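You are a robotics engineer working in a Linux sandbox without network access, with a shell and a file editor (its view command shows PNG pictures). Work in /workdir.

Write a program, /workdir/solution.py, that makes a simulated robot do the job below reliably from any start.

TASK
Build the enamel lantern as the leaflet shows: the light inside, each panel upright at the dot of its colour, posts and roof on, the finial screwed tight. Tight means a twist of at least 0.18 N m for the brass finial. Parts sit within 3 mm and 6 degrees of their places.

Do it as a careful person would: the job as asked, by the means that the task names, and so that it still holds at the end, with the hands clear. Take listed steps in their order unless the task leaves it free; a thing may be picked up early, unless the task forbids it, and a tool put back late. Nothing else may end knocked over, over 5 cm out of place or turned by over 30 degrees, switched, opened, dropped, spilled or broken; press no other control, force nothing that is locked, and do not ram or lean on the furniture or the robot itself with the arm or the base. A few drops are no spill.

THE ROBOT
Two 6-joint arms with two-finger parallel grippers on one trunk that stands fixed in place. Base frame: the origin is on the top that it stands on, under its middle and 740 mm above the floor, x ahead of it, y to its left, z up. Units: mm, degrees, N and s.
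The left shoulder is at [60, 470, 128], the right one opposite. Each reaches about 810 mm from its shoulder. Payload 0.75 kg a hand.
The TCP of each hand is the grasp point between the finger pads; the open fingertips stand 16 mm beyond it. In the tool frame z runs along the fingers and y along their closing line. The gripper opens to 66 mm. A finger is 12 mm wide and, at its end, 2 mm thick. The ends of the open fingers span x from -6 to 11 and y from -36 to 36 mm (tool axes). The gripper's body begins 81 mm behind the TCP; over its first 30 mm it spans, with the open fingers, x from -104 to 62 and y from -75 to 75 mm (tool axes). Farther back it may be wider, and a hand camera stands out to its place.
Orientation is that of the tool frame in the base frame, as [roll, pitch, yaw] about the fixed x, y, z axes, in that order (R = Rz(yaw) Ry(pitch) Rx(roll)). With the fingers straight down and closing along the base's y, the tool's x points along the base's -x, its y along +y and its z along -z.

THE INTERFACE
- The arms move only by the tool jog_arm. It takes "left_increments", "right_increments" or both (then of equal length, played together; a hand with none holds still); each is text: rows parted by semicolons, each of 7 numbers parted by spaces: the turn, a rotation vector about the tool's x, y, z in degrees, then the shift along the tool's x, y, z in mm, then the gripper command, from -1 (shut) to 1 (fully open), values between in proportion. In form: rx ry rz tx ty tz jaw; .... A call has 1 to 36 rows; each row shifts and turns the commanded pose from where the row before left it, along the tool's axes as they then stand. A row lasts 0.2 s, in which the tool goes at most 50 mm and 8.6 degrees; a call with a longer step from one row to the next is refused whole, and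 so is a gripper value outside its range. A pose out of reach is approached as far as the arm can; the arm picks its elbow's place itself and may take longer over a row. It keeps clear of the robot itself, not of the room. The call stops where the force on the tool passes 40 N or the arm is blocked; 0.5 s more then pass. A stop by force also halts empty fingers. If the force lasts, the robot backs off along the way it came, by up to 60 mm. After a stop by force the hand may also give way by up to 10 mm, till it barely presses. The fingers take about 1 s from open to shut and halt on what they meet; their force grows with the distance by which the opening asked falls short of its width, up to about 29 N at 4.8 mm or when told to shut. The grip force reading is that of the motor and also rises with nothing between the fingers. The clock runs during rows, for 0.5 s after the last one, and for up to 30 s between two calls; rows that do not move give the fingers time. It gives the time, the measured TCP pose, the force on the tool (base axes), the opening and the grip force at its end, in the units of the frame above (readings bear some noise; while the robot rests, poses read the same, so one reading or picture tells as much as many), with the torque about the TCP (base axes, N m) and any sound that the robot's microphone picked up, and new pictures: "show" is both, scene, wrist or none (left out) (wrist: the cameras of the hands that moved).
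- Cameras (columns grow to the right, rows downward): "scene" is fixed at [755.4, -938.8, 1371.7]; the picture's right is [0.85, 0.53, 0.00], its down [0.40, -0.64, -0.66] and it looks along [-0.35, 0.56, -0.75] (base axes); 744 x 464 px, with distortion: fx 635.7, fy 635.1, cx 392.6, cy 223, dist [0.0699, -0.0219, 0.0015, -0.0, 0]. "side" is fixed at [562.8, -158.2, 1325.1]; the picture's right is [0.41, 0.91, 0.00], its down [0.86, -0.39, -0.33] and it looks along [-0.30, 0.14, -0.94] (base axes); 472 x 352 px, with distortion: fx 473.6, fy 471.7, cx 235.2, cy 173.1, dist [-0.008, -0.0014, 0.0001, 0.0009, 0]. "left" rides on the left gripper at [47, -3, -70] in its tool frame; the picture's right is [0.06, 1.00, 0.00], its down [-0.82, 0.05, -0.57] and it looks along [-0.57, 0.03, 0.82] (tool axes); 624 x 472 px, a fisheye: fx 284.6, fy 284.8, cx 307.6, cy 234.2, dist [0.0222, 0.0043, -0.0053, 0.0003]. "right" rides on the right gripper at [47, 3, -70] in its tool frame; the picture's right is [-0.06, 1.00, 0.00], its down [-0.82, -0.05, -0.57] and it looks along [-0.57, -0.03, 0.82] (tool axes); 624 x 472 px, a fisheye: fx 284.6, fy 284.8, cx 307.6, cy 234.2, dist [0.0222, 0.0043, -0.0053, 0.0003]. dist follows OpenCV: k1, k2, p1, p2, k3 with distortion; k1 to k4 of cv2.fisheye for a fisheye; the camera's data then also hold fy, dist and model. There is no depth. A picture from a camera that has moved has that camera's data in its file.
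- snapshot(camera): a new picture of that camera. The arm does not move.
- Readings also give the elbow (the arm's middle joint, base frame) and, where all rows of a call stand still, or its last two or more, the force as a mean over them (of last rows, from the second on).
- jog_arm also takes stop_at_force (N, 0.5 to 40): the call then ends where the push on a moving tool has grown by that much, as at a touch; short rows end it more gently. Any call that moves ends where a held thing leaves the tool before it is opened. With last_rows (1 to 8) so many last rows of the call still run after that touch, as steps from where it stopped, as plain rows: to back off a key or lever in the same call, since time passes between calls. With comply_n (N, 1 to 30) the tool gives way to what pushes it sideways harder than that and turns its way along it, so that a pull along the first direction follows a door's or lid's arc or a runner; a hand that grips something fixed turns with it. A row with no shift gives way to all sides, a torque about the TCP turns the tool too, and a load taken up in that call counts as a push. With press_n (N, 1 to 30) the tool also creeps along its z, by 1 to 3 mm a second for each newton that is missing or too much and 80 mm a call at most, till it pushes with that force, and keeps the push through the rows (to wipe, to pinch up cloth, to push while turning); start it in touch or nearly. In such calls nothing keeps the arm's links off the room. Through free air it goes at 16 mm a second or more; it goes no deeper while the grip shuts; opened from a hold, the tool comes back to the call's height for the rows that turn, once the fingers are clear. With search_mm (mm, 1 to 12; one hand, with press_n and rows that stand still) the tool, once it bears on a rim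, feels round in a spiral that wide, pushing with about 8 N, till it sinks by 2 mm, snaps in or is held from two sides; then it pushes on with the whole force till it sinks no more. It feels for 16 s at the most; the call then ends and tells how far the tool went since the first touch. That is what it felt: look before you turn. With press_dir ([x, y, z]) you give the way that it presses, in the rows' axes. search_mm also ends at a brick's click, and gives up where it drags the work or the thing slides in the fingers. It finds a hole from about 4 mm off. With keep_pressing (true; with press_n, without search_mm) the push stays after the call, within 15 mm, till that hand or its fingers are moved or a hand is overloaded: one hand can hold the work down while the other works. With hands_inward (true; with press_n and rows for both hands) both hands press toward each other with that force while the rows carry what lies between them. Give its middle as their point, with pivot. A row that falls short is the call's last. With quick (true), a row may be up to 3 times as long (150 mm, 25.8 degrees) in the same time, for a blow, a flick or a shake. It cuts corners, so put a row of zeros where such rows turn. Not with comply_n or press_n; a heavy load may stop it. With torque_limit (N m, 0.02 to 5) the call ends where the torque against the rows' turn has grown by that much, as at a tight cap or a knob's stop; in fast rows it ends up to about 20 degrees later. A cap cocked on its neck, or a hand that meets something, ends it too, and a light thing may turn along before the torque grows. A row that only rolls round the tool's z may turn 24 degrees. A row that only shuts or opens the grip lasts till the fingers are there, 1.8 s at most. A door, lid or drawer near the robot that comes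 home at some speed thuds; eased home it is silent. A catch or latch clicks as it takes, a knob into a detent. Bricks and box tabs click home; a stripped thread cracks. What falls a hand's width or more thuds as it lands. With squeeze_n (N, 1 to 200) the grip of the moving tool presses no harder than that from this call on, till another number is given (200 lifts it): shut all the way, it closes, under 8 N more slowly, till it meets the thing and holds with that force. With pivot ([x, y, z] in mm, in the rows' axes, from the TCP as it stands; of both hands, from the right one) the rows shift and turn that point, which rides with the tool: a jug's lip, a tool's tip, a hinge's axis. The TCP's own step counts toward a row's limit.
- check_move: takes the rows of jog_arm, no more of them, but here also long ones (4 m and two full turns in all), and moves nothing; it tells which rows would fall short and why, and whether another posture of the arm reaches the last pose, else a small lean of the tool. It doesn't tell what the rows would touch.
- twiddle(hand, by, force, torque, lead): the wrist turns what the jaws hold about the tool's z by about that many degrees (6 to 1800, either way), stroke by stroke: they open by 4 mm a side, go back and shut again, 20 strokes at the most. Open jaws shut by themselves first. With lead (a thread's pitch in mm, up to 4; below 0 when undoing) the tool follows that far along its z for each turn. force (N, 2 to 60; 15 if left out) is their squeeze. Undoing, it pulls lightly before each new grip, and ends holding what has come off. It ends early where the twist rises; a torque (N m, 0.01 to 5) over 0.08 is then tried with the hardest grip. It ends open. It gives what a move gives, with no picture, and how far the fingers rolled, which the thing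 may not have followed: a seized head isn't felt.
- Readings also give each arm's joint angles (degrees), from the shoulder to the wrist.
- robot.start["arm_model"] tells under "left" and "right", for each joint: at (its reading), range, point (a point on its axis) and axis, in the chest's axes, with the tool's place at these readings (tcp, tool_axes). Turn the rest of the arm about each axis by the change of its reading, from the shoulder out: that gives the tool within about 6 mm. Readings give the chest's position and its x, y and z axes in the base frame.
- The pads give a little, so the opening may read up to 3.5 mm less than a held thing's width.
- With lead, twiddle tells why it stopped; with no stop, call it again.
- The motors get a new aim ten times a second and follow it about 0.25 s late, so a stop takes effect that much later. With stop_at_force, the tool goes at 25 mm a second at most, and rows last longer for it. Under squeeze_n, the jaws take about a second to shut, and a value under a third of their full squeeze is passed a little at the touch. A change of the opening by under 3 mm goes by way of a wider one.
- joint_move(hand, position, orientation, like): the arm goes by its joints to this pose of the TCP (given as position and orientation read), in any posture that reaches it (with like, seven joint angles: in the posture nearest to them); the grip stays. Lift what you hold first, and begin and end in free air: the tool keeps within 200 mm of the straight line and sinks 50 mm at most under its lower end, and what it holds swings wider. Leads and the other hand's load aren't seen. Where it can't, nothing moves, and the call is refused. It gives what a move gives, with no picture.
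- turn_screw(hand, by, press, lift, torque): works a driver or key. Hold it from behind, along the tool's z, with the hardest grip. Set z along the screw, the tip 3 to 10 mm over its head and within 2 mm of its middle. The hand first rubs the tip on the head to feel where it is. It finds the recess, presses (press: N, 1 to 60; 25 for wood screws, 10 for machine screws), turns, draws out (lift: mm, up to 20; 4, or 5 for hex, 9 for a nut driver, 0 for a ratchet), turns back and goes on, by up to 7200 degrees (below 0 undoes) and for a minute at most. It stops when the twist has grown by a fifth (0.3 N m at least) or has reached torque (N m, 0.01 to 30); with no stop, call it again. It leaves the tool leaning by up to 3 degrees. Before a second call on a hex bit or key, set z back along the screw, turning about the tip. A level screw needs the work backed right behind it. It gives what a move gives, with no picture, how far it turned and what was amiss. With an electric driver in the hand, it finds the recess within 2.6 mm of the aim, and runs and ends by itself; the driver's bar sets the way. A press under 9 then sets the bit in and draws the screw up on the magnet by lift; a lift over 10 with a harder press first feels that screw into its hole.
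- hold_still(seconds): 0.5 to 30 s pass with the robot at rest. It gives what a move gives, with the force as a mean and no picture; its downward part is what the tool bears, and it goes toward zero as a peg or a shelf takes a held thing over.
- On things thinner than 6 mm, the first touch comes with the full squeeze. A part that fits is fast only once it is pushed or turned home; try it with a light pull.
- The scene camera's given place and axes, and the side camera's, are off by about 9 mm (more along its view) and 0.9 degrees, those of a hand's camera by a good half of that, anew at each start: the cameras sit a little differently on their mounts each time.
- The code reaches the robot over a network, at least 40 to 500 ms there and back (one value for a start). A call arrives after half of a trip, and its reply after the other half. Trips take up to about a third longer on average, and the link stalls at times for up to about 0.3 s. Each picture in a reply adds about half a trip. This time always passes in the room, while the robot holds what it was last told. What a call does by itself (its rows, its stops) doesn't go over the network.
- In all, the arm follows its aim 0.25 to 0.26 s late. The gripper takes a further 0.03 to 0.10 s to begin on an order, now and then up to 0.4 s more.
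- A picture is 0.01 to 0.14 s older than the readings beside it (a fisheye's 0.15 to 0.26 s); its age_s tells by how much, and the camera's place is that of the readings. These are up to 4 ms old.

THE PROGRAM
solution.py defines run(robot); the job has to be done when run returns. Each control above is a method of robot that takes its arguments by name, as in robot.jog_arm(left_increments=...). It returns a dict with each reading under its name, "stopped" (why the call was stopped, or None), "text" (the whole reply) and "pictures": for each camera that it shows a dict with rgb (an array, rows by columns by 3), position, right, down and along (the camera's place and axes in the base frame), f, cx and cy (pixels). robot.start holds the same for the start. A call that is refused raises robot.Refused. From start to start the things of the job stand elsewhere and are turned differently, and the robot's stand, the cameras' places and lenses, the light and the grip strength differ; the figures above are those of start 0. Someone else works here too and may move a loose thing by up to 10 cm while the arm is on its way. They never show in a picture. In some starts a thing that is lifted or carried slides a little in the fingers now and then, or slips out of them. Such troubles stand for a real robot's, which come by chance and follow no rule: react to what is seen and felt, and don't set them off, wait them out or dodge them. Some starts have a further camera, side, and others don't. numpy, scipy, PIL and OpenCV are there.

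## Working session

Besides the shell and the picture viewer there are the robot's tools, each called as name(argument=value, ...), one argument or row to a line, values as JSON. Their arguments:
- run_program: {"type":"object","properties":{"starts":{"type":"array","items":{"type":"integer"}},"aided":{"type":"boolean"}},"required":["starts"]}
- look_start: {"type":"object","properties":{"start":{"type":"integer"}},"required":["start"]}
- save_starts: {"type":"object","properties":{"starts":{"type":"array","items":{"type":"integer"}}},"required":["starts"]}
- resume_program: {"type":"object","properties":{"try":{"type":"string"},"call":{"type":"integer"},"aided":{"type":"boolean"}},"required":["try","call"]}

Start 0 reads:
t: 0.0
left_position: [336.8, 104.4, 215.9]
left_orientation: [179.1, -0.8, 179.7]
left_force: [0.7, -0.6, 0.7]
left_ft_torque: [0.05, 0.01, 0.0]
left_opening: 66.1
left_grasp_force: 0.1
left_joint angles: [52.8, 21.3, 0.0, 63.0, 0.1, 97.0, 52.5]
left_elbow: [161.1, 338.2, 387.4]
right_position: [351.9, -225.5, 217.8]
right_orientation: [-179.2, -0.7, -179.8]
right_force: [0.4, -0.8, -0.1]
right_ft_torque: [0.01, 0.04, 0.02]
right_opening: 65.8
right_grasp_force: 0.0
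right_joint angles: [40.0, 4.8, 0.0, 86.1, -0.1, 90.2, 39.8]
right_elbow: [122.6, -413.8, 422.2]
chest position: [0.1, 0.1, 127.8]
chest axes: [[1.0, -0.0002, 0.0], [0.0002, 1.0, 0.0], [0.0, 0.0, 1.0]]
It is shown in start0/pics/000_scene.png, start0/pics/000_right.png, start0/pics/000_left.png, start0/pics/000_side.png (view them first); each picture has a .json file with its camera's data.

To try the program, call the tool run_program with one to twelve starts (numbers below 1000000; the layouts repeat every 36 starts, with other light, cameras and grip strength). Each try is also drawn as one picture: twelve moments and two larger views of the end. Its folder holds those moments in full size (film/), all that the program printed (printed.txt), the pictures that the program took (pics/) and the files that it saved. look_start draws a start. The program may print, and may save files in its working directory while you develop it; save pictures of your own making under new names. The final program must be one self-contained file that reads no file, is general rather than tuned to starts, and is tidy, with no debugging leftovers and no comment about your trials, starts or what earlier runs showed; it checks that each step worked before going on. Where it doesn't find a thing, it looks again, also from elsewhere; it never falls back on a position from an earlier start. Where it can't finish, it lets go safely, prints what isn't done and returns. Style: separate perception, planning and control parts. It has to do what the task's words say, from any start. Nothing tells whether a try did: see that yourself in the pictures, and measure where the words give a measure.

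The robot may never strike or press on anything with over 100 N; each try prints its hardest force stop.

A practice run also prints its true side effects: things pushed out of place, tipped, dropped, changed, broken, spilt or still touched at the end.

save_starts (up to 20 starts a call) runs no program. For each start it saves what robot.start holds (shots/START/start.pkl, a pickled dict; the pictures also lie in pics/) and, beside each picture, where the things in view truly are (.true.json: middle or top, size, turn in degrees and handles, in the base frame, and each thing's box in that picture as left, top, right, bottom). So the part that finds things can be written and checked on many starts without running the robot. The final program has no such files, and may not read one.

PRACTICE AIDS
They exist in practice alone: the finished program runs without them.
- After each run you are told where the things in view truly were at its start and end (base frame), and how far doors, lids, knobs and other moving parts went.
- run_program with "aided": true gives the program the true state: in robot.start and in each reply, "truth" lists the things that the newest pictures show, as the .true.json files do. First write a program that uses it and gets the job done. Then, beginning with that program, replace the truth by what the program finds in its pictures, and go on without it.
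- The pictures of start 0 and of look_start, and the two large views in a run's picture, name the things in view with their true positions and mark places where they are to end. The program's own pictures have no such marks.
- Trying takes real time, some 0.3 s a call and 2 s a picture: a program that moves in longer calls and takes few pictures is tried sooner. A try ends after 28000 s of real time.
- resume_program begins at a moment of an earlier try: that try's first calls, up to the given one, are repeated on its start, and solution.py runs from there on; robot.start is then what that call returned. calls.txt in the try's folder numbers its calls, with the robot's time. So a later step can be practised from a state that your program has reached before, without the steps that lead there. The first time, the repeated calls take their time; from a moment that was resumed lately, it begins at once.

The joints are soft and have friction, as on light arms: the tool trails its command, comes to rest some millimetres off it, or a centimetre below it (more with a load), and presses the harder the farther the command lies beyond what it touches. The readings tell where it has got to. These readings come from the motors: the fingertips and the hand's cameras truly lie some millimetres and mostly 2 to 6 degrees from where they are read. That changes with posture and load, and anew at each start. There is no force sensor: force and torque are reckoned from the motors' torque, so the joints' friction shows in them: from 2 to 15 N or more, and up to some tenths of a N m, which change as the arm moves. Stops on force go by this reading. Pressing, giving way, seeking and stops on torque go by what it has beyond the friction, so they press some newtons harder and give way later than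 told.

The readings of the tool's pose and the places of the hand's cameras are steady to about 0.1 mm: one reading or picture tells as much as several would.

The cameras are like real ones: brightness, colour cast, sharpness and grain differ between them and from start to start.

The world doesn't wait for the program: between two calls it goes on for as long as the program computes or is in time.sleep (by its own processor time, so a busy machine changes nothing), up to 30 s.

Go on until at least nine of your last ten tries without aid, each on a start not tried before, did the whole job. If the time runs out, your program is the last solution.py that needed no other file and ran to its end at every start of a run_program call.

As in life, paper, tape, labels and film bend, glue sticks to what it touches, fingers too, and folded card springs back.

```bash
cd /workdir; ls -laR . | head -60; cat start0/pics/*.json; nproc; python3 -V; pip list 2>/dev/null
```

```text
.:
total 16
drwxr-xr-x  4 agent agent 4096 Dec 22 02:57 .
drwxr-xr-x 22 root  root  4096 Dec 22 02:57 ..
drwxr-xr-x  2 agent agent 4096 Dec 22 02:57 pics
drwxr-xr-x  3 agent agent 4096 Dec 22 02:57 start0

./pics:
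total 8
drwxr-xr-x 2 agent agent 4096 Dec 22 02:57 .
drwxr-xr-x 4 agent agent 4096 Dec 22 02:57 ..

./start0:
total 12
drwxr-xr-x 3 agent agent 4096 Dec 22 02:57 .
drwxr-xr-x 4 agent agent 4096 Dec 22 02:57 ..
drwxr-xr-x 2 agent agent 4096 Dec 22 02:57 pics

./start0/pics:
total 1460
drwxr-xr-x 2 agent agent   4096 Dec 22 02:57 .
drwxr-xr-x 3 agent agent   4096 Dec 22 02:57 ..
-rw-r--r-- 1 agent agent    270 Jan  1  1970 000_left.json
-rw-r--r-- 1 agent agent 353854 Jan  1  1970 000_left.png
-rw-r--r-- 1 agent agent    273 Jan  1  1970 000_right.json
-rw-r--r-- 1 agent agent 358144 Jan  1  1970 000_right.png
-rw-r--r-- 1 agent agent    268 Jan  1  1970 000_scene.json
-rw-r--r-- 1 agent agent 481723 Jan  1  1970 000_scene.png
-rw-r--r-- 1 agent agent    273 Jan  1  1970 000_side.json
-rw-r--r-- 1 agent agent 269382 Jan  1  1970 000_side.png
{"position": [290.1, 100.3, 286.4], "right": [-0.0537, 0.9984, 0.0182], "down": [0.8241, 0.0339, 0.5655], "along": [0.564, 0.0453, -0.8245], "f": 284.6, "cx": 307.6, "cy": 234.2, "fy": 284.8, "dist": [0.0222, 0.0043, -0.0053, 0.0003], "model": "fisheye", "age_s": 0.238}{"position": [306.4, -220.5, 289.0], "right": [0.0568, 0.9983, -0.0136], "down": [0.823, -0.0391, 0.5666], "along": [0.5651, -0.0434, -0.8239], "f": 284.6, "cx": 307.6, "cy": 234.2, "fy": 284.8, "dist": [0.0222, 0.0043, -0.0053, 0.0003], "model": "fisheye", "age_s": 0.215}{"position": [755.4, -938.8, 1371.7], "right": [0.8505, 0.526, 0.0], "down": [0.3958, -0.64, -0.6586], "along": [-0.3464, 0.5601, -0.7525], "f": 635.7, "cx": 392.6, "cy": 223.0, "fy": 635.1, "dist": [0.0699, -0.0219, 0.0015, -0.0, 0], "model": "radial", "age_s": 0.11}{"position": [562.8, -158.2, 1325.1], "right": [0.4128, 0.9108, 0.0], "down": [0.8585, -0.3891, -0.334], "along": [-0.3042, 0.1378, -0.9426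], "f": 473.6, "cx": 235.2, "cy": 173.1, "fy": 471.7, "dist": [-0.008, -0.0014, 0.0001, 0.0009, 0], "model": "radial", "age_s": 0.113}2
Python 3.13.15
```

View /workdir/start0/pics/000_scene.png

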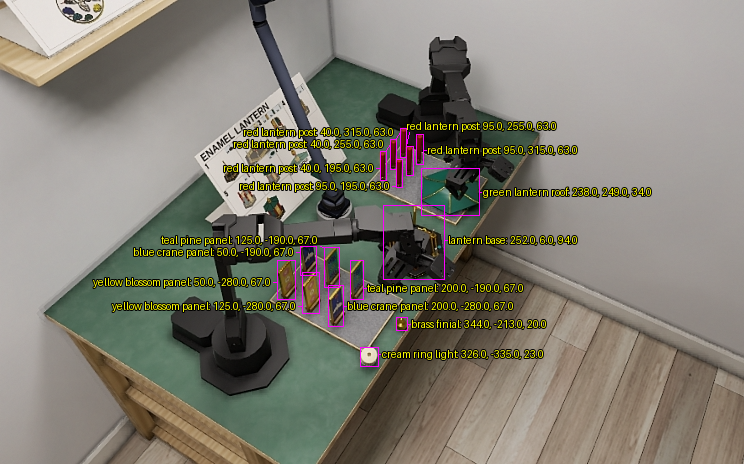

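View /workdir/start0/pics/000_right.png

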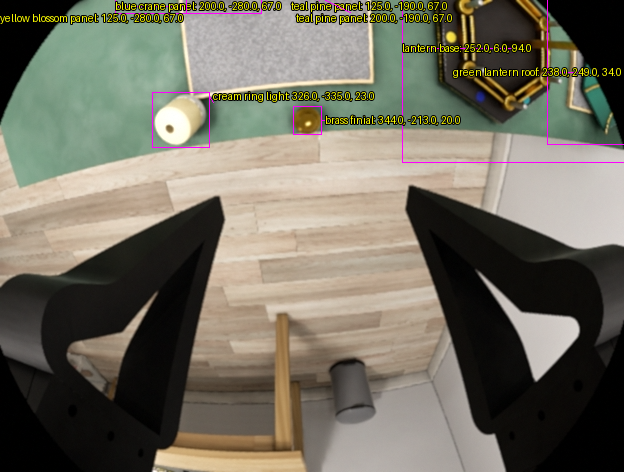

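View /workdir/start0/pics/000_left.png

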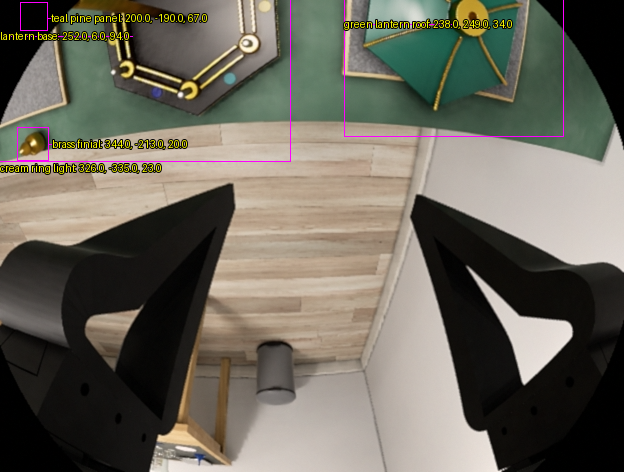

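View /workdir/start0/pics/000_side.png

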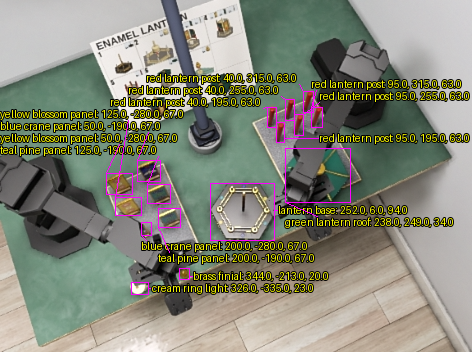

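save_starts(
  starts=[0,1,2,3,4,5,6,7,8,9,10,11,12,13,14,15,16,17,18,19],
)

```text
shots/0: start.pkl, pics/000_scene.true.json, pics/000_right.true.json, pics/000_left.true.json, pics/000_side.true.json
shots/1: start.pkl, pics/000_scene.true.json, pics/000_right.true.json, pics/000_left.true.json, pics/000_side.true.json
shots/2: start.pkl, pics/000_scene.true.json, pics/000_right.true.json, pics/000_left.true.json, pics/000_side.true.json
shots/3: start.pkl, pics/000_scene.true.json, pics/000_right.true.json, pics/000_left.true.json, pics/000_side.true.json
shots/4: start.pkl, pics/000_scene.true.json, pics/000_right.true.json, pics/000_left.true.json, pics/000_side.true.json
shots/5: start.pkl, pics/000_scene.true.json, pics/000_right.true.json, pics/000_left.true.json, pics/000_side.true.json
shots/6: start.pkl, pics/000_scene.true.json, pics/000_right.true.json, pics/000_left.true.json, pics/000_side.true.json
shots/7: start.pkl, pics/000_scene.true.json, pics/000_right.true.json, pics/000_left.true.json, pics/000_side.true.json
shots/8: start.pkl, pics/000_scene.true.json, pics/000_right.true.json, pics/000_left.true.json, pics/000_side.true.json
shots/9: start.pkl, pics/000_scene.true.json, pics/000_right.true.json, pics/000_left.true.json, pics/000_side.true.json
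shots/10: start.pkl, pics/000_scene.true.json, pics/000_right.true.json, pics/000_left.true.json, pics/000_side.true.json
shots/11: start.pkl, pics/000_scene.true.json, pics/000_right.true.json, pics/000_left.true.json, pics/000_side.true.json
shots/12: start.pkl, pics/000_scene.true.json, pics/000_right.true.json, pics/000_left.true.json, pics/000_side.true.json
shots/13: start.pkl, pics/000_scene.true.json, pics/000_right.true.json, pics/000_left.true.json, pics/000_side.true.json
shots/14: start.pkl, pics/000_scene.true.json, pics/000_right.true.json, pics/000_left.true.json, pics/000_side.true.json
shots/15: start.pkl, pics/000_scene.true.json, pics/000_right.true.json, pics/000_left.true.json, pics/000_side.true.json
shots/16: start.pkl, pics/000_scene.true.json, pics/000_right.true.json, pics/000_left.true.json, pics/000_side.true.json
shots/17: start.pkl, pics/000_scene.true.json, pics/000_right.true.json, pics/000_left.true.json, pics/000_side.true.json
shots/18: start.pkl, pics/000_scene.true.json, pics/000_right.true.json, pics/000_left.true.json, pics/000_side.true.json
shots/19: start.pkl, pics/000_scene.true.json, pics/000_right.true.json, pics/000_left.true.json, pics/000_side.true.json
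```

```bash
cd /workdir; ls -R shots/0; cat shots/0/pics/*scene*.true.json; python3 -c "
import pickle
d=pickle.load(open('shots/0/start.pkl','rb'))
for k,v in d.items():
    if k!='pictures': print(k, repr(v))
for k,v in d['pictures'].items():
    print(k,{a:(b.shape if a=='rgb' else b) for a,b in v.items()})
"; python3 -c "import cv2,scipy,numpy,PIL;print(cv2.__version__,scipy.__version__,numpy.__version__,PIL.__version__)"; free -g
```

```text
shots/0:
pics
start.pkl

shots/0/pics:
000_left.json
000_left.png
000_left.true.json
000_right.json
000_right.png
000_right.true.json
000_scene.json
000_scene.png
000_scene.true.json
000_side.json
000_side.png
000_side.true.json
{"time_s": 0.0, "things": [{"name": "lantern base", "centre": [252.0, 6.0, 94.0], "size": [188.0, 163.0, 187.0], "yaw": -56.0, "tilt": 0, "foot_top_z": [0.0, 187.0], "box": [383, 205, 444, 279]}, {"name": "blue crane panel", "centre": [200.0, -280.0, 67.0], "size": [46.0, 6.0, 114.0], "yaw": 90.0, "tilt": 0, "foot_top_z": [10.0, 124.0], "box": [328, 285, 343, 326]}, {"name": "teal pine panel", "centre": [125.0, -190.0, 67.0], "size": [46.0, 6.0, 114.0], "yaw": 90.0, "tilt": 0, "foot_top_z": [10.0, 124.0], "box": [324, 247, 339, 287]}, {"name": "yellow blossom panel", "centre": [50.0, -280.0, 67.0], "size": [46.0, 6.0, 114.0], "yaw": 90.0, "tilt": 0, "foot_top_z": [10.0, 124.0], "box": [277, 260, 295, 299]}, {"name": "blue crane panel", "centre": [50.0, -190.0, 67.0], "size": [46.0, 6.0, 114.0], "yaw": 90.0, "tilt": 0, "foot_top_z": [10.0, 124.0], "box": [300, 246, 316, 275]}, {"name": "teal pine panel", "centre": [200.0, -190.0, 67.0], "size": [46.0, 6.0, 114.0], "yaw": 90.0, "tilt": 0, "foot_top_z": [10.0, 124.0], "box": [350, 260, 363, 299]}, {"name": "yellow blossom panel", "centre": [125.0, -280.0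, 67.0], "size": [46.0, 6.0, 114.0], "yaw": 90.0, "tilt": 0, "foot_top_z": [10.0, 124.0], "box": [302, 272, 319, 313]}, {"name": "red lantern post", "centre": [95.0, 195.0, 63.0], "size": [16.0, 16.0, 105.0], "yaw": 90.0, "tilt": 0, "foot_top_z": [10.0, 115.0], "box": [396, 159, 402, 187]}, {"name": "red lantern post", "centre": [95.0, 255.0, 63.0], "size": [16.0, 16.0, 105.0], "yaw": 90.0, "tilt": 0, "foot_top_z": [10.0, 115.0], "box": [406, 146, 413, 175]}, {"name": "red lantern post", "centre": [95.0, 315.0, 63.0], "size": [16.0, 16.0, 105.0], "yaw": 90.0, "tilt": 0, "foot_top_z": [10.0, 115.0], "box": [416, 134, 423, 164]}, {"name": "red lantern post", "centre": [40.0, 195.0, 63.0], "size": [16.0, 16.0, 105.0], "yaw": 90.0, "tilt": 0, "foot_top_z": [10.0, 115.0], "box": [380, 151, 386, 180]}, {"name": "red lantern post", "centre": [40.0, 255.0, 63.0], "size": [16.0, 16.0, 105.0], "yaw": 90.0, "tilt": 0, "foot_top_z": [10.0, 115.0], "box": [390, 139, 396, 169]}, {"name": "red lantern post", "centre": [40.0, 315.0, 63.0], "size": [16.0, 16.0, 105.0], "yaw": 90.0, "tilt": 0, "foot_top_z": [10.0, 115.0], "box": [400, 128, 406, 157]}, {"name": "cream ring light", "centre": [326.0, -335.0, 23.0], "size": [40.0, 38.0, 37.0], "yaw": 49.0, "tilt": 18, "foot_top_z": [0.0, 47.0], "box": [360, 347, 378, 366]}, {"name": "green lantern roof", "centre": [238.0, 249.0, 34.0], "size": [188.0, 163.0, 47.0], "yaw": -3.0, "tilt": 0, "foot_top_z": [10.0, 57.0], "box": [421, 168, 479, 215]}, {"name": "brass finial", "centre": [344.0, -213.0, 20.0], "size": [27.0, 27.0, 39.0], "yaw": -120.0, "tilt": 0, "foot_top_z": [0.0, 39.0], "box": [396, 317, 407, 330]}]}stopped None
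text 't: 0.0\nleft_position: [336.8, 104.4, 215.9]\nleft_orientation: [179.1, -0.8, 179.7]\nleft_force: [0.7, -0.6, 0.7]\nleft_ft_torque: [0.05, 0.01, 0.0]\nleft_opening: 66.1\nleft_grasp_force: 0.1\nleft_joint angles: [52.8, 21.3, 0.0, 63.0, 0.1, 97.0, 52.5]\nleft_elbow: [161.1, 338.2, 387.4]\nright_position: [351.9, -225.5, 217.8]\nright_orientation: [-179.2, -0.7, -179.8]\nright_force: [0.4, -0.8, -0.1]\nright_ft_torque: [0.01, 0.04, 0.02]\nright_opening: 65.8\nright_grasp_force: 0.0\nright_joint angles: [40.0, 4.8, 0.0, 86.1, -0.1, 90.2, 39.8]\nright_elbow: [122.6, -413.8, 422.2]\nchest position: [0.1, 0.1, 127.8]\nchest axes: [[1.0, -0.0002, 0.0], [0.0002, 1.0, 0.0], [0.0, 0.0, 1.0]]'
t 0.0
left_position [336.8, 104.4, 215.9]
left_orientation [179.1, -0.8, 179.7]
left_force [0.7, -0.6, 0.7]
left_ft_torque [0.05, 0.01, 0.0]
left_opening 66.1
left_grasp_force 0.1
left_joint angles [52.8, 21.3, 0.0, 63.0, 0.1, 97.0, 52.5]
left_elbow [161.1, 338.2, 387.4]
right_position [351.9, -225.5, 217.8]
right_orientation [-179.2, -0.7, -179.8]
right_force [0.4, -0.8, -0.1]
right_ft_torque [0.01, 0.04, 0.02]
right_opening 65.8
right_grasp_force 0.0
right_joint angles [40.0, 4.8, 0.0, 86.1, -0.1, 90.2, 39.8]
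right_elbow [122.6, -413.8, 422.2]
chest position [0.1, 0.1, 127.8]
chest axes [[1.0, -0.0002, 0.0], [0.0002, 1.0, 0.0], [0.0, 0.0, 1.0]]
arm_model {'left': {'at': [52.82, 21.27, 0.0, 63.04, 0.11, 96.96, 52.45], 'range': [[-175.0, 175.0], [-104.0, 70.0], [0.0, 0.0], [2.0, 178.0], [-175.0, 175.0], [-105.0, 126.0], [-175.0, 175.0]], 'point': [[60.0, 470.0, -48.0], [60.0, 470.0, 0.0], [60.0, 470.0, 0.0], [159.3, 339.1, 258.0], [279.6, 180.5, 277.8], [339.7, 101.2, 287.7], [338.1, 102.9, 183.0]], 'axis': [[0.0, 0.0, -1.0], [0.7968, 0.6043, 0.0], [0.0, 0.0, 0.0], [0.7968, 0.6043, 0.0], [-0.6013, 0.7928, -0.0991], [0.7969, 0.6041, -0.002], [0.015, -0.0165, 0.9998]], 'slides': [False, False, False, False, False, False, False], 'tcp': [336.8, 104.5, 88.0], 'tool_axes': [[-0.9999, 0.0058, 0.0143], [0.006, 0.9998, 0.0164], [-0.0142, 0.0165, -0.9998]]}, 'right': {'at': [40.02, 4.83, 0.0, 86.06, -0.13, 90.22, 39.8], 'range': [[-175.0, 175.0], [-104.0, 70.0], [0.0, 0.0], [2.0, 178.0], [-175.0, 175.0], [-105.0, 126.0], [-175.0, 175.0]], 'point': [[60.0, -470.0, -48.0], [60.0, -470.0, 0.0], [60.0, -470.0, 0.0], [124.8, -415.6, 294.0], [277.9, -287.0, 290.9], [354.5, -222.7, 289.3], [353.1, -224.2, 184.6]], 'axis': [[0.0, 0.0, 1.0], [-0.6431, 0.7658, 0.0], [0.0, 0.0, 0.0], [-0.6431, 0.7658, 0.0], [0.7657, 0.643, -0.0155], [-0.6431, 0.7658, -0.0023], [-0.0134, -0.0142, -0.9998]], 'slides': [False, False, False, False, False, False, False], 'tcp': [351.9, -225.5, 89.6], 'tool_axes': [[-0.9999, -0.003, 0.0127], [-0.0032, 0.9999, -0.0142], [-0.0126, -0.0142, -0.9998]]}}
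scene {'position': array([ 755.4, -938.8, 1371.7]), 'right': array([0.8505, 0.526 , 0.    ]), 'down': array([ 0.3958, -0.64  , -0.6586]), 'along': array([-0.3464,  0.5601, -0.7525]), 'f': 635.7, 'cx': 392.6, 'cy': 223.0, 'fy': 635.1, 'dist': array([ 0.0699, -0.0219,  0.0015, -0.    ,  0.    ]), 'model': 'radial', 'age_s': 0.11, 'rgb': (464, 744, 3)}
right {'position': array([ 306.4, -220.5,  289. ]), 'right': array([ 0.0568,  0.9983, -0.0136]), 'down': array([ 0.823 , -0.0391,  0.5666]), 'along': array([ 0.5651, -0.0434, -0.8239]), 'f': 284.6, 'cx': 307.6, 'cy': 234.2, 'fy': 284.8, 'dist': array([ 0.0222,  0.0043, -0.0053,  0.0003]), 'model': 'fisheye', 'age_s': 0.215, 'rgb': (472, 624, 3)}
left {'position': array([290.1, 100.3, 286.4]), 'right': array([-0.0537,  0.9984,  0.0182]), 'down': array([0.8241, 0.0339, 0.5655]), 'along': array([ 0.564 ,  0.0453, -0.8245]), 'f': 284.6, 'cx': 307.6, 'cy': 234.2, 'fy': 284.8, 'dist': array([ 0.0222,  0.0043, -0.0053,  0.0003]), 'model': 'fisheye', 'age_s': 0.238, 'rgb': (472, 624, 3)}
side {'position': array([ 562.8, -158.2, 1325.1]), 'right': array([0.4128, 0.9108, 0.    ]), 'down': array([ 0.8585, -0.3891, -0.334 ]), 'along': array([-0.3042,  0.1378, -0.9426]), 'f': 473.6, 'cx': 235.2, 'cy': 173.1, 'fy': 471.7, 'dist': array([-0.008 , -0.0014,  0.0001,  0.0009,  0.    ]), 'model': 'radial', 'age_s': 0.113, 'rgb': (352, 472, 3)}
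4.12.0 1.16.1 2.3.5 12.3.0
               total        used        free      shared  buff/cache   available
Mem:               3           0           3           0           0           3
Swap:              0           0           0
```

save_starts(
  starts=[20,21,22,23,24,25,26,27,28,29,30,31,32,33,34,35,36,37,38,39],
)

```text
shots/20: start.pkl, pics/000_scene.true.json, pics/000_right.true.json, pics/000_left.true.json, pics/000_side.true.json
shots/21: start.pkl, pics/000_scene.true.json, pics/000_right.true.json, pics/000_left.true.json, pics/000_side.true.json
shots/22: start.pkl, pics/000_scene.true.json, pics/000_right.true.json, pics/000_left.true.json, pics/000_side.true.json
shots/23: start.pkl, pics/000_scene.true.json, pics/000_right.true.json, pics/000_left.true.json, pics/000_side.true.json
shots/24: start.pkl, pics/000_scene.true.json, pics/000_right.true.json, pics/000_left.true.json, pics/000_side.true.json
shots/25: start.pkl, pics/000_scene.true.json, pics/000_right.true.json, pics/000_left.true.json, pics/000_side.true.json
shots/26: start.pkl, pics/000_scene.true.json, pics/000_right.true.json, pics/000_left.true.json, pics/000_side.true.json
shots/27: start.pkl, pics/000_scene.true.json, pics/000_right.true.json, pics/000_left.true.json, pics/000_side.true.json
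shots/28: start.pkl, pics/000_scene.true.json, pics/000_right.true.json, pics/000_left.true.json, pics/000_side.true.json
shots/29: start.pkl, pics/000_scene.true.json, pics/000_right.true.json, pics/000_left.true.json, pics/000_side.true.json
shots/30: start.pkl, pics/000_scene.true.json, pics/000_right.true.json, pics/000_left.true.json, pics/000_side.true.json
shots/31: start.pkl, pics/000_scene.true.json, pics/000_right.true.json, pics/000_left.true.json, pics/000_side.true.json
shots/32: start.pkl, pics/000_scene.true.json, pics/000_right.true.json, pics/000_left.true.json, pics/000_side.true.json
shots/33: start.pkl, pics/000_scene.true.json, pics/000_right.true.json, pics/000_left.true.json, pics/000_side.true.json
shots/34: start.pkl, pics/000_scene.true.json, pics/000_right.true.json, pics/000_left.true.json, pics/000_side.true.json
shots/35: start.pkl, pics/000_scene.true.json, pics/000_right.true.json, pics/000_left.true.json, pics/000_side.true.json
shots/36: start.pkl, pics/000_scene.true.json, pics/000_right.true.json, pics/000_left.true.json, pics/000_side.true.json
shots/37: start.pkl, pics/000_scene.true.json, pics/000_right.true.json, pics/000_left.true.json, pics/000_side.true.json
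shots/38: start.pkl, pics/000_scene.true.json, pics/000_right.true.json, pics/000_left.true.json, pics/000_side.true.json
shots/39: start.pkl, pics/000_scene.true.json, pics/000_right.true.json, pics/000_left.true.json, pics/000_side.true.json
```

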